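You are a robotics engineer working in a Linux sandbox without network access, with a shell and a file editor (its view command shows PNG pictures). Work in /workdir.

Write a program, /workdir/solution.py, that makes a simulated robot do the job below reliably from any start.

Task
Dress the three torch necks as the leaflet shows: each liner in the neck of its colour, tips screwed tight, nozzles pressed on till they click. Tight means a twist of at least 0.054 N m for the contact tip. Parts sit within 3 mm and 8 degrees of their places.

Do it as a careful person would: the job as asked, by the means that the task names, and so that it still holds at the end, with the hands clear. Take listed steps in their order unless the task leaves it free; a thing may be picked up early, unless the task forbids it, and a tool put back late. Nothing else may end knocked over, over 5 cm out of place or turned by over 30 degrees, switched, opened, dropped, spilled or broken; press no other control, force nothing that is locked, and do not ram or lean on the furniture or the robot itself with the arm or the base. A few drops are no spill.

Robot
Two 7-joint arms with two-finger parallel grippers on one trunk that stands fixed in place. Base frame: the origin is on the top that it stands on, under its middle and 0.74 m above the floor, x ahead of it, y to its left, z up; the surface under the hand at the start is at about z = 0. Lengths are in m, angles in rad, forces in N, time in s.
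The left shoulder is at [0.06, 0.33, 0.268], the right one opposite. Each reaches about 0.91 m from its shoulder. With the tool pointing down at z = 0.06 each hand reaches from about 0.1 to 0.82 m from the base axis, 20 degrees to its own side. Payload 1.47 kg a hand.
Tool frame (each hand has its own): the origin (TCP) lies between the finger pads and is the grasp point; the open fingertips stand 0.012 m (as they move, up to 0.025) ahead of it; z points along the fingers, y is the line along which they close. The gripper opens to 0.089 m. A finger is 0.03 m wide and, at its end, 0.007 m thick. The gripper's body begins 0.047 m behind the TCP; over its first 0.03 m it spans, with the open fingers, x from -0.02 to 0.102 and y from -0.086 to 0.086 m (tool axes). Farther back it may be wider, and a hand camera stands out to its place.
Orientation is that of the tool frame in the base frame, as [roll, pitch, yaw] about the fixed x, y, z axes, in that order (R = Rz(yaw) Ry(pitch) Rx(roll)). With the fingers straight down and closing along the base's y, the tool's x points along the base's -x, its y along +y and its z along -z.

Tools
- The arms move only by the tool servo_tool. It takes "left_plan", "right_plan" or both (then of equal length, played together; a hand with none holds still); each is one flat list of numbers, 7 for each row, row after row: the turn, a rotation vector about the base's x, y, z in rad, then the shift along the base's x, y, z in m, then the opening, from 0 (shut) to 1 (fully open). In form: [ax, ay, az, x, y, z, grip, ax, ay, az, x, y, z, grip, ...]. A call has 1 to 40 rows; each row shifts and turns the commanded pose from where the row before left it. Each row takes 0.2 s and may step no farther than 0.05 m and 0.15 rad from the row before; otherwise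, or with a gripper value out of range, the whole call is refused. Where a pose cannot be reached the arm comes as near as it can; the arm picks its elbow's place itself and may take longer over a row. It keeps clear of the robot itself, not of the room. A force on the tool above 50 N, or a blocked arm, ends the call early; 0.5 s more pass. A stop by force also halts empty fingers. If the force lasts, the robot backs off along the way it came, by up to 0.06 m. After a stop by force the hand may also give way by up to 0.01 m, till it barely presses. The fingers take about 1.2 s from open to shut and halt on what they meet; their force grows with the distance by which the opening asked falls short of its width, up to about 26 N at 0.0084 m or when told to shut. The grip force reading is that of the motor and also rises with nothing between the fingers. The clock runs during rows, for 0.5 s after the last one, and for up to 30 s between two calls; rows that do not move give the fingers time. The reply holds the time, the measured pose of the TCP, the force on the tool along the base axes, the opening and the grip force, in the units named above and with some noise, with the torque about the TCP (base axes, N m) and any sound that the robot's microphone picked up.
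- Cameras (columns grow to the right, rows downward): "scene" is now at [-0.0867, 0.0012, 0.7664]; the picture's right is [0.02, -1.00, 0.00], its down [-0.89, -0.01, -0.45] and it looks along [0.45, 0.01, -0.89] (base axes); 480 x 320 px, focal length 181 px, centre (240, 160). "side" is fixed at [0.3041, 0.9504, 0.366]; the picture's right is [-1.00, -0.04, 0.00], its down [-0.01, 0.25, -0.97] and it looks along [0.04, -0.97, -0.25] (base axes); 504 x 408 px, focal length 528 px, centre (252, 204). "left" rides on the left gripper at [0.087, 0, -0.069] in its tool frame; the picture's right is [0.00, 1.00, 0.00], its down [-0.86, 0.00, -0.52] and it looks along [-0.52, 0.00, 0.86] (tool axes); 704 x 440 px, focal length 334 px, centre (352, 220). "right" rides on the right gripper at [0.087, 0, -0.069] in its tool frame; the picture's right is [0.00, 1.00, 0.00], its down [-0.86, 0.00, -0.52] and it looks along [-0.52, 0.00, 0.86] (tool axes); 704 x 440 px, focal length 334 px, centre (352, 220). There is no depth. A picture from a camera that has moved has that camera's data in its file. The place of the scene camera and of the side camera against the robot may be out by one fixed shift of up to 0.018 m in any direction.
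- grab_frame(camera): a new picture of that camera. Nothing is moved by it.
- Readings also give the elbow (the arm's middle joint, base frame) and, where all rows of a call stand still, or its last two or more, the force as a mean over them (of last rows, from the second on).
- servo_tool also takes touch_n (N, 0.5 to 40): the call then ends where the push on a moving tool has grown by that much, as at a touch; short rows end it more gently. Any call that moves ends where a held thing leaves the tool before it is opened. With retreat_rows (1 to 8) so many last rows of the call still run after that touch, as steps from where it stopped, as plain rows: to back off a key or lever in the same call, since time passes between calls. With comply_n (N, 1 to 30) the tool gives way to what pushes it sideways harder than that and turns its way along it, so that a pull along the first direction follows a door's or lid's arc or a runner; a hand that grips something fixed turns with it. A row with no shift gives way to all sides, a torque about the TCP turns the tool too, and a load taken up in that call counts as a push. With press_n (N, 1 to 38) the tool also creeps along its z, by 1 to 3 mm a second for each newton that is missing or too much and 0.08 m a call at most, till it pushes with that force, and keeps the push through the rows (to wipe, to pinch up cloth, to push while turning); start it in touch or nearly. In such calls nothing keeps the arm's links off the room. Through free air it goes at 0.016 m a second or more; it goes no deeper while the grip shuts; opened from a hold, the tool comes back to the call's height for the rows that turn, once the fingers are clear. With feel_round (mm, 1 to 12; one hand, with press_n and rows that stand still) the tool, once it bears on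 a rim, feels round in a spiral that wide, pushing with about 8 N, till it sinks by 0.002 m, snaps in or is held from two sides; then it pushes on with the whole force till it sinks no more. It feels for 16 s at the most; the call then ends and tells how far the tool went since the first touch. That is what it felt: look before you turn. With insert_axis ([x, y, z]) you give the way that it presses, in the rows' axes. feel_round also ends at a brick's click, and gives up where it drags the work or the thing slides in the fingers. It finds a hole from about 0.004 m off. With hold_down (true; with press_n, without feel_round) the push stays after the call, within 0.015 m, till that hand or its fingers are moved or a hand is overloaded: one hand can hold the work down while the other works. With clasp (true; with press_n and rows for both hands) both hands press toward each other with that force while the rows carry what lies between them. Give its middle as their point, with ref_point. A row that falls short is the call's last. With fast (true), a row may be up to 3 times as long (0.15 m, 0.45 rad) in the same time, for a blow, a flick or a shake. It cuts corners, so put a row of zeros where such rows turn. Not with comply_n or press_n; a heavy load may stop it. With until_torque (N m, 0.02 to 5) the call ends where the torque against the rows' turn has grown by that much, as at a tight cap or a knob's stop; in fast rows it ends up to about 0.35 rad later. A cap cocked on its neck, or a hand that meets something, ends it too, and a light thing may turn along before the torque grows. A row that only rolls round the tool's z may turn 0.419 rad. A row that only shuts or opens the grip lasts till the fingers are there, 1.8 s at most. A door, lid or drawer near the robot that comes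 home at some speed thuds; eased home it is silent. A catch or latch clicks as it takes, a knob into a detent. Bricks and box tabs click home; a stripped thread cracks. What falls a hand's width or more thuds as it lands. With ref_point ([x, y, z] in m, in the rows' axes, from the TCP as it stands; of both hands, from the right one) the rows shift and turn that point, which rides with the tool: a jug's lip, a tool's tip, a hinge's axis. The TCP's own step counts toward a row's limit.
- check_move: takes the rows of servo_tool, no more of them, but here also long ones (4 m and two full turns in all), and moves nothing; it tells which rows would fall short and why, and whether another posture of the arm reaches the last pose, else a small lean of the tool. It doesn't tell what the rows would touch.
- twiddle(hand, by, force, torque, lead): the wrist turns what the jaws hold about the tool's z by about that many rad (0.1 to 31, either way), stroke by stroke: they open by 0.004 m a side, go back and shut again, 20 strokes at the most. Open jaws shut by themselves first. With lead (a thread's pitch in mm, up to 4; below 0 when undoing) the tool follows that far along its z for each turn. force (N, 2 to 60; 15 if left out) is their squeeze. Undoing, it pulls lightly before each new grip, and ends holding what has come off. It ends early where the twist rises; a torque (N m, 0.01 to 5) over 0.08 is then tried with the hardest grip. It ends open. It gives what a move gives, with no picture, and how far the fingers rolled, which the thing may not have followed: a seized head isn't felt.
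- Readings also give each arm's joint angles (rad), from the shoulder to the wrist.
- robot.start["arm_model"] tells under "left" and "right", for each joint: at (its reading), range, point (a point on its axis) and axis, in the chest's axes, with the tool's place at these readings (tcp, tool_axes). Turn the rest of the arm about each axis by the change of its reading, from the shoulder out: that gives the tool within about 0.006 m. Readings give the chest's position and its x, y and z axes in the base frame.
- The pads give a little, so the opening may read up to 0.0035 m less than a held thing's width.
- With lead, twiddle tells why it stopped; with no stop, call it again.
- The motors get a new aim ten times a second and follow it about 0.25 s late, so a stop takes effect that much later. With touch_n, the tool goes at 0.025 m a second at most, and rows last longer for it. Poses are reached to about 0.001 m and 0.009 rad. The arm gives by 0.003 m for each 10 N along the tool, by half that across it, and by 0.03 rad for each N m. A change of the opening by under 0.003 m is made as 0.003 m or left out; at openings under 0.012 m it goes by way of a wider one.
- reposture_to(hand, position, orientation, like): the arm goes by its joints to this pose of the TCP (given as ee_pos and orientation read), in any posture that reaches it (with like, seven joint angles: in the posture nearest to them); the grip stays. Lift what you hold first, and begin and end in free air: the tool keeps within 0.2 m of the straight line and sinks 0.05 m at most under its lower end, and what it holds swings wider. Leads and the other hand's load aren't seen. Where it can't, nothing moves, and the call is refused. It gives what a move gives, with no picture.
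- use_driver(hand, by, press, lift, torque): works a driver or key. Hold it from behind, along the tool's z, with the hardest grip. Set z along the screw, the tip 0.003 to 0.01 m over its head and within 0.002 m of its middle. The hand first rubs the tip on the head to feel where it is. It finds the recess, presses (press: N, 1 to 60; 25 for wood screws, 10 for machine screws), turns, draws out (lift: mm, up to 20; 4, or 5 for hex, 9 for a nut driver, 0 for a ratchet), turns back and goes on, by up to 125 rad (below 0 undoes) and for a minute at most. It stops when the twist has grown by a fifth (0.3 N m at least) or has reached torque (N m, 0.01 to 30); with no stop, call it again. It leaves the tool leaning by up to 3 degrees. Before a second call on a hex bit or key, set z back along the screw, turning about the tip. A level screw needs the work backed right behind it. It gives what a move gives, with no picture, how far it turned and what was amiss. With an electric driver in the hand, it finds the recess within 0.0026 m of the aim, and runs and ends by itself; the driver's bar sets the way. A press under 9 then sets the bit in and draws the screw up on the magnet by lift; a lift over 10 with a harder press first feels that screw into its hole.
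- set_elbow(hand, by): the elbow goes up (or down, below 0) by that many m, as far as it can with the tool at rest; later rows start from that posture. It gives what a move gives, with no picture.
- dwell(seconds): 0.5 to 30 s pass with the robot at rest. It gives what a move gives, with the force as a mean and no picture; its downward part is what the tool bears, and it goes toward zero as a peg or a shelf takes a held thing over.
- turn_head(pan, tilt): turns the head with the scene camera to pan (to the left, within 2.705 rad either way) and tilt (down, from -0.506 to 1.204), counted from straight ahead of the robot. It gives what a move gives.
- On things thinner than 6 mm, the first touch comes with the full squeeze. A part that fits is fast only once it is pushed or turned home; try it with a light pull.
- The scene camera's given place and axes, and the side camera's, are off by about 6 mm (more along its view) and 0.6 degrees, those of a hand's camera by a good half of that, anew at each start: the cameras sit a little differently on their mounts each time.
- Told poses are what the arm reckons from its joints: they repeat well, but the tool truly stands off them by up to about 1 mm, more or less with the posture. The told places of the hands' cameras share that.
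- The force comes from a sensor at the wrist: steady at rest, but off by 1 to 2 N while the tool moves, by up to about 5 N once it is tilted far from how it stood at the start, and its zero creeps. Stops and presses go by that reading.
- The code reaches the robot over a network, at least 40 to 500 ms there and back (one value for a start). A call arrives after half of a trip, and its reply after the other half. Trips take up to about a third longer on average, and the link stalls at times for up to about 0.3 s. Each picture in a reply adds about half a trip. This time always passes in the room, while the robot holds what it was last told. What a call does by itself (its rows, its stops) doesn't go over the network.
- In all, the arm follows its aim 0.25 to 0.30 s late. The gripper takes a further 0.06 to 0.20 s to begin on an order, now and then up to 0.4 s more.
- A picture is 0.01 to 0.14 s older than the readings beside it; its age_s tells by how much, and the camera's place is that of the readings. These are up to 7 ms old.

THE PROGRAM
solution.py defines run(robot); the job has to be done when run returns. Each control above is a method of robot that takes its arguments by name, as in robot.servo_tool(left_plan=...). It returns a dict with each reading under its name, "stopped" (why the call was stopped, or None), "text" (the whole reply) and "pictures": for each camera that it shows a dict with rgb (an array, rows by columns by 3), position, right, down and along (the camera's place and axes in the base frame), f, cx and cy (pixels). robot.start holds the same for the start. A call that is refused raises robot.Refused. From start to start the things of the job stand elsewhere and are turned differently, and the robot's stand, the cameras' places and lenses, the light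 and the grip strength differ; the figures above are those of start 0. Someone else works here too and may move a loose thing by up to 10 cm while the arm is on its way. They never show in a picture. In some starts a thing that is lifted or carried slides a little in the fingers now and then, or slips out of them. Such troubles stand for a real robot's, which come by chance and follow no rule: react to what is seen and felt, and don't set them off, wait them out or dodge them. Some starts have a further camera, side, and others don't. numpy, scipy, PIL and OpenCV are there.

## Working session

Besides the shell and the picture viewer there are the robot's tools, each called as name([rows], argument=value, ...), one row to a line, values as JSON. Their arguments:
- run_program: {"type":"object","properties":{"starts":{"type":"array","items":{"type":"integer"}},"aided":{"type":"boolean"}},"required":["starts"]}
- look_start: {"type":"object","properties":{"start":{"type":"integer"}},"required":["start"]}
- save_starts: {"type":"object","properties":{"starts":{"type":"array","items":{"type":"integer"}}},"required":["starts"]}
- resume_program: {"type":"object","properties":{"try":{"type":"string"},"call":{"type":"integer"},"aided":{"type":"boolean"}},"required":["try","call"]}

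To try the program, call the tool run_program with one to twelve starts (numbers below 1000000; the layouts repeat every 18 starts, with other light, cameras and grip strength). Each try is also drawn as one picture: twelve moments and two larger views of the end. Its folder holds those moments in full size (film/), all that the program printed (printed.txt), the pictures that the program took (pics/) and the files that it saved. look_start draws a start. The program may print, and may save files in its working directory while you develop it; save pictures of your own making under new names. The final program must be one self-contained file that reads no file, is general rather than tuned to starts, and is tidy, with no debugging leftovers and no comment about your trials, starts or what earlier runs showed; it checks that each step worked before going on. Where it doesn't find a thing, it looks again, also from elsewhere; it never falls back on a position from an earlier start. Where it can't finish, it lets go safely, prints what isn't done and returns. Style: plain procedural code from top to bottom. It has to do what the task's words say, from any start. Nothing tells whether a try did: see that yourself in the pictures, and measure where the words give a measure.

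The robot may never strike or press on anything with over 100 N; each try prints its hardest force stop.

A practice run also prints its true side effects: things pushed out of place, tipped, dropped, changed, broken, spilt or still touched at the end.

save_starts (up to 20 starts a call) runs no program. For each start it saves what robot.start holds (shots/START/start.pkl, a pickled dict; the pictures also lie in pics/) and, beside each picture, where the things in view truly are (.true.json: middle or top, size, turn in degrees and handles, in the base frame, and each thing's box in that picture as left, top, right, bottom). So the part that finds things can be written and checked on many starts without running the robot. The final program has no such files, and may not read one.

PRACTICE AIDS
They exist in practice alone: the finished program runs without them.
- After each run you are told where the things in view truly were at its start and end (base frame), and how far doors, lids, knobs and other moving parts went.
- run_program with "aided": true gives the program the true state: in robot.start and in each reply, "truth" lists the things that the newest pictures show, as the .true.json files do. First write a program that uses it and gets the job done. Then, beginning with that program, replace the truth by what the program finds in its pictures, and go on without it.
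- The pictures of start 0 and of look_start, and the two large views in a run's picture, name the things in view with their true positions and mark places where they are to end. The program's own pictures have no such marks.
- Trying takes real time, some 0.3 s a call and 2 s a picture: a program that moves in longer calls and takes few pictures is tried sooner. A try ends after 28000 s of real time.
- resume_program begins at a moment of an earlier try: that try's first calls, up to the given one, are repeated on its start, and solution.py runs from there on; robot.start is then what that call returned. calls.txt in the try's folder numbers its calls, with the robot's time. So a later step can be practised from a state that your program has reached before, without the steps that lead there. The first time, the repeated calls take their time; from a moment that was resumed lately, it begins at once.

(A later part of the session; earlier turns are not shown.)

```bash
cd /workdir; ls; ls runs; ls runs/010*; wc -l src/*.py dev/*.py
```

```text
__pycache__
dev
pics
runs
shots
solution.py
src
start0
v
002_start0
003_start0
003_start3
004_start0
005_start18
006_start18
007_start0
007_start20
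007_start29
007_start31
007_start33
008_start3
009_start20
009_start3
010_start12
010_start3
010_start5
runs/010_start12:
calls.txt
dump.pkl
film
film.png
log.txt
pics
printed.txt
solution.py

runs/010_start3:
calls.txt
dump.pkl
film
film.png
log.txt
pics
printed.txt
solution.py

runs/010_start5:
calls.txt
dump.pkl
film
film.png
log.txt
pics
printed.txt
solution.py
   139 src/10_geometry.py
   126 src/20_arms.py
    92 src/30_shapes.py
   155 src/40_vision.py
    59 src/45_colours.py
   107 src/50_room.py
   144 src/55_parts.py
   256 src/60_motion.py
    88 src/70_grasps.py
   201 src/75_looking.py
   233 src/80_handling.py
   188 src/85_necks.py
    88 src/90_job.py
    15 dev/a.py
    18 dev/b.py
    48 dev/ba.py
    47 dev/ba2.py
    20 dev/c.py
    37 dev/core0.py
    92 dev/debug.py
    67 dev/dims.py
    78 dev/dims2.py
    59 dev/dims3.py
    13 dev/ed.py
    61 dev/exp6.py
    24 dev/exp7.py
    71 dev/fing.py
    33 dev/fing2.py
    13 dev/geo.py
    14 dev/k.py
    28 dev/lib0.py
    52 dev/lib1.py
    82 dev/load.py
    21 dev/mont.py
    37 dev/ov.py
     5 dev/show.py
    17 dev/survdata.py
    14 dev/t4.py
  2842 total
```

```bash
cd /workdir; cat src/10_geometry.py src/20_arms.py src/30_shapes.py
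```

```text
from itertools import product

import cv2
import numpy as np
from scipy.spatial.transform import Rotation

MM = 0.001
X, Y, Z = np.eye(3)
DOWN = np.diag([-1.0, 1.0, -1.0])
HANDS = ("left", "right")
OPEN = 0.0888


# ---------------------------------------------------------------- geometry

def unit(v):
    v = np.asarray(v, float)
    return v / (np.linalg.norm(v, axis=-1, keepdims=True) + 1e-12)


def norm(v):
    return np.linalg.norm(v, axis=-1)


def turn(rotvec):
    return Rotation.from_rotvec(rotvec).as_matrix()


def rotvec(R):
    return Rotation.from_matrix(R).as_rotvec()


def pose(R=np.eye(3), p=(0, 0, 0)):
    T = np.eye(4)
    T[:3, :3] = R
    T[:3, 3] = p
    return T


def inverse(T):
    return pose(T[:3, :3].T, -T[:3, :3].T @ T[:3, 3])


def apply(T, points):
    return np.asarray(points) @ T[:3, :3].T + T[:3, 3]


def shifted(T, shift):
    return pose(T[:3, :3], T[:3, 3] + shift)


def frame(axis, hint=(0.6, 0.48, 0.64)):
    """Axes with z along `axis` and x as near to `hint` as can be."""
    z = unit(axis)
    y = unit(np.cross(z, hint))
    return np.stack([np.cross(y, z), y, z], axis=-1)


def ramp(values, zero, one):
    return np.clip((values - zero) / (one - zero), 0, 1)


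def grid(*axes):
    return np.stack(np.meshgrid(*axes, indexing="ij"), axis=-1)


def heading(angle):
    return np.stack([np.cos(angle), np.sin(angle), 0.0 * angle], axis=-1)


def swing(a, b):
    """The shortest rotation that takes direction a to direction b."""
    axis = np.cross(a, b)
    return turn(unit(axis) * np.arctan2(norm(axis), np.dot(a, b)))


def box(T, low, high):
    """A box between two corners given in the axes of T: its pose and its half sizes."""
    low, high = np.array(low, float), np.array(high, float)
    return T @ pose(p=(low + high) / 2), np.abs(high - low) / 2


def stack(boxes):
    return np.array([b[0] for b in boxes]), np.array([b[1] for b in boxes])


def point_gaps(points, boxes):
    """Distance of each point from each box."""
    poses, halves = stack(boxes)
    local = np.einsum("...mi,mij->...mj", points[..., None, :] - poses[:, :3, 3], poses[:, :3, :3])
    outside = np.abs(local) - halves
    return norm(np.maximum(outside, 0)) + np.minimum(outside.max(-1), 0)


def box_gaps(frames, carried, boxes):
    """Least gap between the boxes and the boxes carried square in each of the frames (separating axes)."""
    own_poses, own_halves = stack(carried)
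    gaps = np.full(len(frames), 1.0)
    own = frames[:, :3, :3].transpose(0, 2, 1)
    reach = (norm(own_poses[:, :3, 3]) + norm(own_halves)).max()
    distances = point_gaps(frames[:, :3, 3], boxes)
    for (T, half), distance in zip(boxes, distances.T):
        near = distance < reach + 0.04
        a, b = own[near], T[:3, :3].T
        crossed = unit(np.cross(a[:, :, None], b[None, None]).reshape(-1, 9, 3))
        axes = np.concatenate([a, np.broadcast_to(b, a.shape), crossed], axis=1)
        local = axes @ a.transpose(0, 2, 1)
        apart = np.abs(axes @ (frames[near, :3, 3] - T[:3, 3])[..., None] + local @ own_poses[:, :3, 3].T)
        apart -= np.abs(local) @ own_halves.T + (np.abs(axes @ b.T) @ half)[..., None]
        apart[norm(axes) < 0.5] = -1
        gaps[near] = np.minimum(gaps[near], apart.max(1).min(1))
    return gaps


def box_hits(origin, directions, T, half):
    """How far the rays run till they meet the box; infinite where they miss."""
    start = apply(inverse(T), origin)
    along = directions @ T[:3, :3] + 1e-12
    a, b = (-half - start) / along, (half - start) / along
    enter, leave = np.minimum(a, b).max(-1), np.maximum(a, b).min(-1)
    return np.where((enter < leave) & (enter > 0), enter, np.inf)


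def ball_hits(origin, directions, centre, size):
    along = directions @ (centre - origin)
    depth = size ** 2 - norm(centre - origin) ** 2 + along ** 2
    return np.where((depth > 0) & (along > size), along - np.sqrt(np.abs(depth)), np.inf)


def climb(score, starts, spread, rounds=5, count=80):
    """The best row found by trying rows ever closer around the best ones so far, and its score."""
    random = np.random.default_rng(len(starts))
    rows = np.array(starts, float)
    for level in range(rounds):
        leaders = rows[np.argsort(-score(rows))[:max(1, 6 - 2 * level)]]
        tries = leaders[np.arange(count) % len(leaders)]
        rows = np.vstack([leaders, tries + random.normal(size=tries.shape) * spread * 0.6 ** level])
    scores = score(rows)
    return rows[scores.argmax()], scores.max()


# ---------------------------------------------------------------- the arms

def arm_model(start, hand):
    """Joint axes of one arm at its start posture, and balls that cover its links."""
    model = start["arm_model"][hand]
    chest = pose(np.array(start["chest axes"]).T, start["chest position"])
    points = apply(chest, model["point"])
    axes = unit(np.array(model["axis"]) @ chest[:3, :3].T)
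    tool = chest @ pose(turn(rotvec(np.array(model["tool_axes"]).T)), model["tcp"])
    shoulder, upper, elbow, wrist, flange = points[[1, 2, 3, 5, 6]]
    forearm = axes[4] * np.dot(elbow - wrist, axes[4])
    balls = [(0, shoulder * [1, 1, k], 0.06) for k in (0.1, 0.3, 0.5, 0.7)]
    balls += [(1, shoulder + k * axes[1], 0.058) for k in (-0.045, 0, 0.045)]
    balls += [(2, shoulder + k * (upper - shoulder), 0.062) for k in (0.3, 0.55, 0.8)]
    balls += [(3, elbow + k * axes[3], 0.055) for k in (-0.04, 0.04)]
    balls += [(4, wrist + k * forearm, 0.055) for k in (0.9, 0.7, 0.5)]
    balls += [(5, wrist + 0.25 * forearm, 0.06), (5, wrist, 0.065)]
    balls += [(6, flange - k * tool[:3, 2], 0.046) for k in (0.0, 0.05, 0.1)]
    links, centres, radii = (np.array(column) for column in zip(*balls))
    return {"points": points, "axes": axes, "at": np.array(model["at"]), "range": np.array(model["range"]),
            "tool": tool, "links": links, "centres": centres, "radii": radii, "side": np.sign(axes[0, 2])}


def link_motions(arm, joints):
    """For each posture, how the base and the seven links have moved since the start."""
    angles = np.atleast_2d(joints) - arm["at"]
    motions = np.tile(np.eye(4), (len(angles), 8, 1, 1))
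    for i, (point, axis) in enumerate(zip(arm["points"], arm["axes"])):
        K = np.cross(np.eye(3), axis)
        a = angles[:, i, None, None]
        step = motions[:, i + 1]
        step[:, :3, :3] += np.sin(a) * K + (1 - np.cos(a)) * (K @ K)
        step[:, :3, 3] = point - step[:, :3, :3] @ point
        motions[:, i + 1] = motions[:, i] @ step
    return motions


def tool_poses(arm, joints):
    return link_motions(arm, joints)[:, 7] @ arm["tool"]


def arm_balls(arm, joints):
    motions = link_motions(arm, joints)[:, arm["links"]]
    return np.einsum("nkij,kj->nki", motions[..., :3, :3], arm["centres"]) + motions[..., :3, 3]


def solve_joints(arm, targets, seeds, rounds=25):
    """Postures near the seeds that reach the targets, with the upper arm's twist kept; and which ones do."""
    joints = np.array(seeds, float)
    for _ in range(rounds):
        motions = link_motions(arm, joints)
        tool = motions[:, 7] @ arm["tool"]
        error = np.hstack([targets[:, :3, 3] - tool[:, :3, 3],
                           0.2 * rotvec(targets[:, :3, :3] @ tool[:, :3, :3].transpose(0, 2, 1))])
        axes = np.einsum("nkij,kj->nki", motions[:, :7, :3, :3], arm["axes"])
        points = np.einsum("nkij,kj->nki", motions[:, :7, :3, :3], arm["points"]) + motions[:, :7, :3, 3]
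        J = np.concatenate([np.cross(axes, tool[:, None, :3, 3] - points), 0.2 * axes], axis=2)
        J[:, 2] = 0
        normal = J.transpose(0, 2, 1) @ J + 1e-4 * np.eye(6)
        step = (J @ np.linalg.solve(normal, error[..., None]))[..., 0]
        joints += step / np.maximum(1, np.abs(step).max(1, keepdims=True) / 0.5)
    joints[:, 0::2] = (joints[:, 0::2] + np.pi) % (2 * np.pi) - np.pi
    return joints, norm(error) < 0.5 * MM


def elbow_up_seeds(arm, targets, twist, wrist=0):
    """Rough elbow-up postures for the targets; `wrist` is 1 or -1 to turn it over, which reaches closer to the base."""
    reach = targets[:, :3, 3] - 0.247 * targets[:, :3, 2] - arm["points"][1]
    bearing = np.arctan2(reach[:, 1], reach[:, 0])
    seeds = np.tile([0, 0, twist, 1.9, 2.6 * wrist, -0.4 if wrist else 1.2, 0], (len(targets), 1)).astype(float)
    seeds[:, 0] = arm["side"] * bearing
    seeds[:, 1] = 2.6 * (norm(reach[:, :2]) - 0.42)
    seeds[:, 3] = 1.9 - 2.5 * (norm(reach[:, :2]) - 0.4)
    tool = tool_poses(arm, seeds)
    across = np.einsum("nji,nj->ni", tool[:, :3, :3], targets[:, :3, 0])
    seeds[:, 6] = np.sign(arm["axes"][6] @ arm["tool"][:3, 2]) * np.arctan2(across[:, 1], across[:, 0])
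    return seeds


def joint_margin(arm, joints):
    return np.minimum(joints - arm["range"][:, 0], arm["range"][:, 1] - joints).min(-1)


def finger_end(width):
    """How far the fingertips stand ahead of the TCP at this opening."""
    return np.sqrt(0.055 ** 2 - (0.035465 - (OPEN - min(width, OPEN)) / 2) ** 2) - 0.0299


def finger_boxes(width):
    """The two fingers with their ribs, in the tool frame."""
    boxes = []
    for side in (1, -1):
        tip = pose(p=(0, side * width / 2, finger_end(width)))
        boxes.append(box(tip, [-16 * MM, 0, 0], np.array([16, side * 7, -42]) * MM))
        boxes.append(box(tip, np.array([-8, side * 7, -12]) * MM, np.array([8, side * 14, -42]) * MM))
    return boxes


def gripper_boxes(width):
    """Fingers, links, body and camera, in the tool frame."""
    end, half = finger_end(width) / MM, width / MM / 2
    links = 55 + 0.72 * half
    corners = [([-17, -half - 24, end - 42], [17, half + 24, end - 54]),
               ([-19, -half - 36, end - 54], [19, half + 36, end - 70]),
               ([-18, -links, end - 66], [18, links, -102]),
               ([-28, -55, -55], [28, 55, -90]), ([-40, -55, -90], [40, 55, -155]),
               ([68, -17, -60], [105, 17, -102]), ([30, -8, -80], [85, 8, -132]), ([-59, -22, -78], [-30, 22, -120])]
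    return finger_boxes(width) + [box(np.eye(4), np.array(a) * MM, np.array(b) * MM) for a, b in corners]


def disc_boxes(centre, radius, height):
    """Four boxes that together cover an upright cylinder."""
    corner = np.array([radius, 0.42 * radius, 0])
    return [box(pose(turn(k * np.pi / 4 * Z), centre), -corner, corner + height * Z) for k in range(4)]


def stand_boxes(arms):
    """The camera mast and the flanges that the arms stand on."""
    boxes = disc_boxes(np.zeros(3), 0.05, 0.055)
    boxes.append(box(np.eye(4), [-0.09, -0.04, 0.05], [0.06, 0.045, 0.105]))
    boxes.append(box(pose(turn(-0.12 * Y)), [-0.03, -0.025, 0.1], [0.025, 0.025, 0.85]))
    for arm in arms.values():
        boxes += disc_boxes(arm["points"][0] * [1, 1, 0], 0.068, 0.01)
    return boxes


# ---------------------------------------------------------------- shapes of the parts

# Outer profile from foot to top as (height, radius), and the bores at the foot and at the top, in mm.
LINER = ([(0, 2.5), (50, 2.5)], (0, 0))
SHAPES = {
    "blue liner": LINER, "red liner": LINER, "yellow liner": LINER,
    "ring": ([(0, 11.5), (12, 11.5)], (7.3, 7.3)),
    "diffuser": ([(0, 10), (14, 10)], (7.3, 7.3)),
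    "tip": ([(0, 6.8), (14, 6.8), (14, 6), (25.4, 6), (37, 3.2)], (4.5, 0)),
    "nozzle": ([(0, 12.8), (12, 12.8), (12, 12), (32, 12), (54, 9.3)], (0, 7.6)),
    "collar": ([(77, 11.2), (92, 11.2)], (0, 0)),
    "stem": ([(92, 6.85), (117, 6.85), (118.5, 5.65), (118.5, 4.25), (127, 4.0)], (0, 0)),
}
# The height of each part's foot when it is home, and how much of its length the fingers leave bare to put it there.
SEATS = {"blue liner": 0.092, "red liner": 0.092, "yellow liner": 0.092,
         "ring": 0.092, "diffuser": 0.104, "tip": 0.118, "nozzle": 0.092}
BARE = {"blue liner": 0.034, "red liner": 0.034, "yellow liner": 0.034,
        "ring": 0.003, "diffuser": 0.004, "tip": 0.016, "nozzle": 0.027}


def profile(kind):
    return np.array(SHAPES[kind][0], float) * MM


def length(kind):
    return profile(kind)[-1, 0]


def radius(kind):
    return profile(kind)[:, 1].max()


def middle(kind, T):
    return apply(T, length(kind) / 2 * Z)


def part_box(kind, T, margin=0.0):
    r = radius(kind) + margin
    return box(T, [-r, -r, profile(kind)[0, 0] - margin], [r, r, length(kind) + margin])


def flipped(kind, T):
    """The same room taken up, end for end."""
    return T @ pose(turn(np.pi * X), length(kind) * Z)


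def inside_solid(kind, points, eyes):
    """Whether the way from each point to its eye leads through the solid; all in the solid's axes."""
    heights, radii = profile(kind).T
    rays = eyes[:, None] - points
    nearest = -(points[..., :2] * rays[..., :2]).sum(-1) / ((rays[..., :2] ** 2).sum(-1) + 1e-12)
    steps = np.concatenate([np.maximum(nearest, 2e-4)[..., None], (heights - points[..., 2:]) / (rays[..., 2:] + 1e-12)], axis=-1)
    probes = points[..., None, :] + steps[..., None] * rays[..., None, :]
    wall = np.interp(probes[..., 2], heights + np.linspace(-1e-6, 1e-6, len(heights)), radii, left=0, right=0)
    return ((steps > 1e-4) & (steps < 1) & (norm(probes[..., :2]) < wall - 0.2 * MM)).any(-1)


def contour(kind, eyes, spacing):
    """Points on the edges that a round solid shows to each eye, their directions, which are seen, which bound it."""
    corners = profile(kind)
    bearing, distance = np.arctan2(eyes[:, 1], eyes[:, 0])[:, None], norm(eyes[:, :2])[:, None] + 1e-9
    points, tangents, seen, bounding = [], [], [], []

    def add(angles, r, h, tangent, visible, outer):
        c, s = np.cos(angles), np.sin(angles)
        points.append(np.stack([r * c, r * s, h + 0 * c], -1))
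        tangents.append(np.stack([tangent[0] * c - tangent[1] * s, tangent[0] * s + tangent[1] * c, tangent[2] + 0 * c], -1))
        seen.append(np.broadcast_to(visible, c.shape))
        bounding.append(np.broadcast_to(outer, c.shape))

    for low, high in zip(corners, corners[1:]):
        count = int((high[0] - low[0]) / spacing)
        if count:
            h, r = (low + (np.arange(count)[:, None] + 0.5) / count * (high - low)).T
            slope = (high[1] - low[1]) / (high[0] - low[0])
            cosine = (r + (eyes[:, 2:] - h) * slope) / distance
            for side in (1, -1):
                add(bearing + side * np.arccos(np.clip(cosine, -1, 1)), r, h, (slope, 0, 1), np.abs(cosine) < 1, True)
    faces = unit(np.diff(np.vstack([corners[0] * [1, 0], corners, corners[-1] * [1, 0]]), axis=0))
    for (h, r), below, above in zip(corners, faces, faces[1:]):
        if below[1] * above[0] - below[0] * above[1] > 0.4:
            angles = bearing + np.linspace(0, 2 * np.pi, max(8, int(6.28 * r / spacing)), endpoint=False)
            facing = [face[0] * (distance * np.cos(angles - bearing) - r) - face[1] * (eyes[:, 2:] - h) > 0
                      for face in (below, above)]
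            add(angles, r, h, (0, 1, 0), facing[0] | facing[1], facing[0] != facing[1])
    for bore, h, side in zip(np.array(SHAPES[kind][1]) * MM, corners[[0, -1], 0], (-1, 1)):
        if bore:
            angles = bearing + np.linspace(0, 2 * np.pi, max(8, int(4 * bore / spacing)), endpoint=False)
            add(angles, bore, h, (0, 1, 0), side * (eyes[:, 2:] - h) > 0.3 * distance, False)
    return tuple(np.concatenate(column, axis=1) for column in (points, tangents, seen, bounding))
```

```bash
cd /workdir; cat src/40_vision.py src/45_colours.py src/50_room.py
```

```text
# ---------------------------------------------------------------- pictures and edges

CAMERA = pose(turn(-0.54314 * Y) @ turn(np.pi / 2 * Z), [0.08665, 0, -0.0697])


def make_view(picture, mount, width):
    """A hand camera's picture with the camera's and the tool's pose."""
    axes = turn(rotvec(np.array([picture["right"], picture["down"], picture["along"]]).T))
    tool = pose(axes, picture["position"]) @ inverse(CAMERA)
    rgb = cv2.GaussianBlur(np.asarray(picture["rgb"], np.float32) / 255, (0, 0), 0.6)
    return {"rgb": rgb, "tool": tool, "camera": tool @ mount, "width": width, "f": picture["f"],
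            "centre": np.array([picture["cx"], picture["cy"]]) - 0.5,
            "depth": np.full(rgb.shape[:2], 9, np.float32)}


def eye(view):
    return view["camera"][:3, 3]


def project(view, points):
    q = apply(inverse(view["camera"]), points)
    return q[..., :2] / np.maximum(q[..., 2:], 1e-3) * view["f"] + view["centre"]


def rays(view, uv):
    flat = (np.asarray(uv) - view["centre"]) / view["f"]
    return unit(np.concatenate([flat, np.ones_like(flat[..., :1])], -1) @ view["camera"][:3, :3].T)


def on_level(view, uv, height):
    """Where the lines of sight through these pixels meet a level plane."""
    along = rays(view, uv)
    return eye(view) + along * (height - eye(view)[2]) / np.minimum(along[..., 2:], -1e-3)


def in_picture(view, uv, border=3):
    return ((uv > border) & (uv < 2 * view["centre"] - border)).all(-1)


def sample(image, uv, how=cv2.INTER_LINEAR):
    flat = np.clip(uv, -9, 9999).astype(np.float32).reshape(-1, 2)
    maps = np.resize(flat, (len(flat) // 256 + 1, 256, 2))
    values = cv2.remap(image, maps, None, how, borderMode=cv2.BORDER_REPLICATE)
    return values.reshape(-1, *image.shape[2:])[:len(flat)].reshape(np.shape(uv)[:-1] + image.shape[2:])


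def depth_picture(view, boxes, balls=()):
    """For each pixel, how far away the nearest of these things is."""
    rows, columns = view["rgb"].shape[:2]
    pixels = grid(np.arange(1, rows, 2) - 0.5, np.arange(1, columns, 2) - 0.5)[..., ::-1]
    directions = rays(view, pixels)
    depth = np.full(pixels.shape[:2], np.inf, np.float32)
    for T, half in boxes:
        uv = project(view, apply(T, grid(*[[-1, 1]] * 3).reshape(-1, 3) * half)) / 2
        low, high = np.clip([uv.min(0) - 1, uv.max(0) + 2], 0, 9999).astype(int)
        patch = np.s_[low[1]:high[1], low[0]:high[0]]
        depth[patch] = np.minimum(depth[patch], box_hits(eye(view), directions[patch], T, half))
    for centre, size in balls:
        depth = np.minimum(depth, ball_hits(eye(view), directions, centre, size))
    depth = cv2.erode(np.minimum(depth, 9).astype(np.float32), np.ones((3, 3), np.uint8))
    return cv2.resize(depth, (columns, rows), interpolation=cv2.INTER_NEAREST)


def in_sight(view, points):
    """Which points lie in the picture and are hidden by nothing known."""
    uv = project(view, points)
    return in_picture(view, uv) & (norm(points - eye(view)) < sample(view["depth"], uv, cv2.INTER_NEAREST) + 2 * MM)


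def image_edges(view, points, tangents):
    """Pixels of edge points, and the directions across the edges there."""
    uv = project(view, points)
    along = unit(project(view, points + tangents * 1e-4) - uv)
    return uv, along[..., ::-1] * [1, -1]


def find_edges(view, uv, normals, reach):
    """How far along each normal the likeliest edge lies, and how strong it is."""
    steps = np.arange(-reach - 1, reach + 1.01, 0.5)
    line = uv[:, None] + steps[None, :, None] * normals[:, None]
    along = (normals[:, ::-1] * [1, -1])[:, None]
    values = sum(sample(view["rgb"], line + k * along, cv2.INTER_CUBIC) for k in (-1, 0, 1)) / 3
    slope = norm(values[:, 2:] - values[:, :-2])
    steps = steps[1:-1]
    peak = (slope[:, 1:-1] >= slope[:, :-2]) & (slope[:, 1:-1] >= slope[:, 2:])
    merit = peak * np.sqrt(slope[:, 1:-1]) * np.exp(-0.7 * (steps[1:-1] / reach) ** 2)
    best = merit.argmax(1) + 1
    a, b, c = (slope[np.arange(len(uv)), best + k] for k in (-1, 0, 1))
    return steps[best] + 0.5 * np.clip(0.5 * (a - c) / (a - 2 * b + c - 1e-9), -1, 1), b * (merit.max(1) > 0)


def fit_edges(items, spread, reaches):
    """Adjust unknowns, expected near zero within `spread`, till the items' edges lie on those in the pictures.

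    An item is a view, a function that gives its edges for a pose, and a function that gives its pose for the
    unknowns. Returns the unknowns and, for each item, the share of its edges that were found.
    """
    spread = np.array(spread, float)
    x = np.zeros(len(spread))
    for reach in reaches:
        slopes, offsets, weights, counts = [np.zeros((0, len(x)))], [[]], [[]], []
        for view, edges, place in items:
            T = place(x * spread)
            points, tangents = edges(view, T)
            counts.append(len(points))
            if len(points):
                uv, normals = image_edges(view, apply(T, points), tangents @ T[:3, :3].T)
                offset, strength = find_edges(view, uv, normals, reach)
                moved = [project(view, apply(place((x + 0.01 * d) * spread), points)) for d in np.eye(len(x))]
                slopes.append(((np.array(moved) - uv) * normals).sum(-1).T / 0.01)
                offsets.append(offset)
                weights.append(np.clip(strength / 0.04 - 0.3, 0, 1))
        J, offset, weight = np.vstack(slopes), np.concatenate(offsets), np.concatenate(weights)
        step = np.zeros(len(x))
        for _ in range(6):
            w = weight / (1 + ((offset - J @ step) / (0.2 + 0.25 * reach)) ** 2) ** 2
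            step = np.linalg.solve(J.T @ (w[:, None] * J) + np.eye(len(x)), J.T @ (w * offset) - x)
        x += step
    found = np.split(weight * (np.abs(offset - J @ step) < 0.9), np.cumsum(counts)[:-1])
    return x * spread, [share.sum() / max(len(share), 12) for share in found]


def finger_edges(view, T):
    """Straight edges of the two fingers that the hand's own camera sees against the room."""
    lines = [((16, 7, -16.9), (16, 7, -5.4), 16), ((16, 2.8, -2.93), (16, 5.8, -2.93), 5),
             ((9, 0, -1.97), (-9, 0, -1.97), 16), ((-14.15, 0, -8), (-14.15, 0, -30), 16)]
    if view["width"] < 0.06:
        lines += [((7.9, 13, -11.9), (7.9, 11.5, -11.9), 5), ((7.9, 14, -13.9), (7.9, 14, -25.9), 16)]
    points = np.vstack([np.linspace(a, b, n) for a, b, n in lines]) * MM + [0, view["width"] / 2, finger_end(view["width"])]
    tangents = np.vstack([np.tile(unit(np.subtract(b, a)), (n, 1)) for a, b, n in lines])
    return np.vstack([points, points * [1, -1, 1]]), np.vstack([tangents, tangents * [1, -1, 1]])


def camera_mount(views):
    """Where the camera truly sits on its hand, from the fingers' edges in views taken with the told mount."""
    def mount(x):
        return CAMERA @ pose(turn(x[3:]), x[:3])

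    def contrast(x):
        total = 0
        for view in views:
            T = view["camera"] @ inverse(mount(x))
            points, tangents = finger_edges(view, T)
            uv, normals = image_edges(view, apply(T, points), tangents @ T[:3, :3].T)
            inner, outer = np.sort([sample(view["rgb"], uv + k * normals).max(-1) for k in (-3, 3)], axis=0)
            total += np.clip(np.log((outer + 0.02) / (inner + 0.02)), 0, 0.7).mean()
        return total

    shifts = np.arange(-8, 8.1, 1.6) * MM
    first = max((np.array([a, b, c, 0, 0, 0]) for a in shifts for b in shifts for c in shifts[1::2]), key=contrast)
    items = [(view, finger_edges, lambda x, view=view: view["camera"] @ inverse(mount(first + x))) for view in views]
    x, found = fit_edges(items, [0.01] * 3 + [0.01] * 3, (5, 4, 3, 2, 1.5, 1.5))
    return mount(first + x), np.mean(found)


# ---------------------------------------------------------------- colours

# Ranges of lightness, red over blue and green over both, as logarithms of the ratio to the table's colour.
COLOURS = {
    "table": ((-0.7, 0.6), (-0.1, 0.1), (-0.08, 0.08)),
    "black": ((-9, -0.6), (-0.3, 0.5), (-0.2, 0.15)),
    "plain": ((-9, 9), (0.13, 0.6), (-0.16, 0.1)),
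    "paper": ((-0.35, 9), (0.16, 0.52), (-0.13, 0.07)),
    "copper": ((-1.2, 9), (0.55, 1.5), (-0.2, 0.06)),
    "wood": ((-0.6, 9), (0.55, 1.0), (-0.1, 0.09)),
    "red": ((-9, 9), (0.5, 9), (-9, -0.19)),
    "yellow": ((-9, 9), (0.6, 9), (0.17, 9)),
    "blue": ((-9, 9), (-9, -0.15), (-0.3, 0.2)),
}
PAINT = {"blue liner": "blue", "red liner": "red", "yellow liner": "yellow",
         "ring": "black", "diffuser": "plain", "tip": "copper", "nozzle": "plain"}


def table_tint(views):
    """The table's colour as this camera shows it."""
    points = grid(np.arange(0.05, 0.5, 0.01), np.arange(-0.45, 0.45, 0.01), [0.0]).reshape(-1, 3)
    colours = [sample(view["rgb"], project(view, points))[in_sight(view, points)] for view in views]
    return np.log(np.median(np.vstack(colours), axis=0) + 0.02)


def likeness(view, colour):
    """For each pixel, from 0 to 1, how well it fits the named colour."""
    if "tones" not in view:
        r, g, b = cv2.split(np.log(view["rgb"] + 0.02) - view["tint"].astype(np.float32))
        light, warm, green = (r + g + b) / 3, r - b, g - (r + b) / 2
        table = (np.hypot(warm, green) < 0.06) & (np.abs(light) < 0.5)
        view["tones"] = [light - (np.median(light[table]) if table.mean() > 0.05 else 0), warm, green]
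    if colour not in view:
        view[colour] = np.ones_like(view["tones"][0])
        for tone, (low, high), soft in zip(view["tones"], COLOURS[colour], (0.12, 0.05, 0.03)):
            view[colour] *= ramp(tone, low - soft, low + soft) * ramp(tone, high + soft, high - soft)
    return view[colour]


def colour_at(views, colour, points):
    """How well the points fit the colour in the views that show them."""
    total, count = 0, 0
    for view in views:
        seen = in_sight(view, points)
        total = total + seen * sample(likeness(view, colour), project(view, points))
        count = count + seen
    return total / (count + 0.5)


def grain(view):
    """For each pixel, the direction across the edge there, as cosine and sine of twice its angle."""
    if "grain" not in view:
        image = cv2.GaussianBlur(np.sqrt(view["rgb"]), (0, 0), 0.5)
        dx, dy = (cv2.Sobel(image, cv2.CV_32F, *order, scale=1 / 8) for order in ((1, 0), (0, 1)))
        xx, yy, xy = ((a * b).sum(-1) for a, b in ((dx, dx), (dy, dy), (dx, dy)))
        view["grain"] = cv2.GaussianBlur(np.dstack([xx - yy, 2 * xy]) / (xx + yy + 0.018 ** 2)[..., None], (0, 0), 0.7)
    return view["grain"]


# ---------------------------------------------------------------- the fixture, the block and the leaflet

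NECK_COLOURS = ("blue", "red", "yellow")
COLLAR_TOP, STUD_TOP, NECK_PITCH, BLOCK_TOP, BLOCK_FLOOR = 0.092, 0.127, 0.085, 0.022, 0.004
LEAFLET_HALF, LEAFLET_SLANT, LEAFLET_LEAN = 0.21, 0.325, 0.61
PLAN_STEP = 0.003


def table_plan(height):
    return grid(np.arange(-0.05, 0.75, PLAN_STEP), np.arange(-0.6, 0.6, PLAN_STEP), [height])[:, :, 0]


def solid_edges(kind, others=()):
    """The edge function of a round solid, for fit_edges; other solids, as (kind, pose), may hide it."""
    def edges(view, T):
        points, tangents, seen, _ = contour(kind, apply(inverse(T), eye(view))[None], 1.5 * MM)
        keep = seen[0] & in_sight(view, apply(T, points[0]))
        for name, U in [(kind, T), *others]:
            keep &= ~inside_solid(name, apply(inverse(U) @ T, points), apply(inverse(U), eye(view))[None])[0]
        return points[0, keep], tangents[0, keep]
    return edges


def collar_spots(views, colour):
    """The places where a collar of this colour may stand, each with its likelihood."""
    plan = table_plan(COLLAR_TOP - 0.007)
    top, low = (colour_at(views, colour, plan + k * Z) for k in (0.003, -0.003))
    fit = cv2.blur(top * low, (7, 7))
    fit -= cv2.blur(fit, (21, 21))
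    peak = (fit == cv2.dilate(fit, np.ones((15, 15)))) & (fit > 0.05)
    return list(zip(plan[peak] * [1, 1, 0], fit[peak]))


def find_necks(views):
    """The foot of each neck's axis on the table, by the colour of its collar; None unless they make a row."""
    rows = []
    for (a, fit_a), (b, fit_b), (c, fit_c) in product(*(collar_spots(views, colour) for colour in NECK_COLOURS)):
        gaps = np.sort(norm(np.array([a - b, b - c, c - a])))
        if np.abs(gaps - np.array([1, 1, 2]) * NECK_PITCH).max() < 9 * MM:
            rows.append((fit_a + fit_b + fit_c, (a, b, c)))
    if not rows:
        return None
    necks = {}
    for colour, foot in zip(NECK_COLOURS, max(rows, key=lambda row: row[0])[1]):
        items = [(view, solid_edges(kind), lambda x: pose(p=foot + x)) for view in views for kind in ("collar", "stem")]
        necks[colour] = foot + fit_edges(items, [4 * MM, 4 * MM, 1 * MM], (4, 3, 2, 1.5))[0] * [1, 1, 0]
    return necks


def fixture_boxes(views, necks):
    """The plate, the bar and the pipes, on that side of the row of necks where the bar is seen."""
    feet = np.array(list(necks.values()))
    row = np.linalg.svd(feet - feet.mean(0))[2][0]
    top = grid([0.036, 0.041], np.linspace(-0.11, 0.11, 12), [0.032]).reshape(-1, 3)
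    T = max((pose(frame(Z, side * np.cross(row, Z)), feet.mean(0)) for side in (1, -1)),
            key=lambda T: colour_at(views, "paper", apply(T, top)).mean())
    pipes = [box(pose(T[:3, :3], foot), [-0.009, -0.013, 0], [0.038, 0.013, 0.07]) for foot in feet]
    return [box(T, [-0.028, -0.138, 0], [0.063, 0.138, 0.009]), box(T, [-0.008, -0.121, 0], [0.047, 0.121, 0.033])] + pipes


def find_rectangle(views, colour, face, half, margin, starts):
    """Where a flat face of one colour stands: the pose of its foot on the table, or None.

    `face` is the pose of its middle over that foot; the search begins at the rows of x, y and heading in `starts`.
    """
    steps = np.linspace(-0.94, 0.94, 12)
    rim = np.vstack([grid(steps, [-1, 1], [0]).reshape(-1, 3), grid([-1, 1], steps, [0]).reshape(-1, 3)])
    outward = np.trunc(rim)
    rim = rim * [*half, 0]

    def score(rows):
        along = heading(rows[:, 2])[:, None]
        core, inner, outer = (rows[:, None] * [1, 1, 0] + p[:, :1] * along + p[:, 1:2] * np.cross(Z, along) + p[:, 2:] * Z
                              for p in (apply(face, q) for q in (0.6 * rim, rim - margin * outward, rim + margin * outward)))
        return (0.5 * colour_at(views, colour, core) + colour_at(views, colour, inner) - colour_at(views, "table", inner)
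                - colour_at(views, colour, outer) + 0.5 * colour_at(views, "table", outer)).mean(1)

    def edges(view, T):
        seen = in_sight(view, apply(T, rim))
        return rim[seen], np.cross(Z, outward)[seen]

    def foot(row):
        return pose(turn(row[2] * Z), row * [1, 1, 0])

    row, fit = climb(score, starts, [3 * margin, 3 * margin, 0.15], 7, 200)
    items = [(view, edges, lambda x: foot(row + x) @ face) for view in views]
    return foot(row + fit_edges(items, [margin, margin, 0.03], (8, 5, 3, 2))[0]) if fit > 0.5 else None


def find_block(views):
    """The wooden block that holds the liners, as a box."""
    plan = table_plan(BLOCK_TOP)[::4, ::4]
    spots = np.vstack([plan[colour_at(views, "wood", plan) > 0.55], np.zeros(3)])
    starts = [(x, y, bearing) for x, y, _ in spots for bearing in np.arange(0, np.pi, 0.26)]
    T = find_rectangle(views, "wood", pose(p=BLOCK_TOP * Z), (0.075, 0.016), 0.004, starts)
    return None if T is None else box(T, [-0.076, -0.017, 0], [0.076, 0.017, BLOCK_TOP])


def find_leaflet(views):
    """The standing leaflet, as a slab behind its face."""
    lean = pose(turn((LEAFLET_LEAN - np.pi / 2) * Y))
    starts = grid(np.arange(0.2, 0.75, 0.03), np.arange(-0.45, 0.5, 0.06), np.linspace(-0.8, 0.8, 7)).reshape(-1, 3)
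    T = find_rectangle(views, "paper", lean @ pose(p=LEAFLET_SLANT / 2 * X), (LEAFLET_SLANT / 2, LEAFLET_HALF), 0.008, starts)
    side = LEAFLET_HALF + 0.006
    return None if T is None else box(T @ lean, [-0.004, -side, -0.17], [LEAFLET_SLANT + 0.008, side, 0.004])
```

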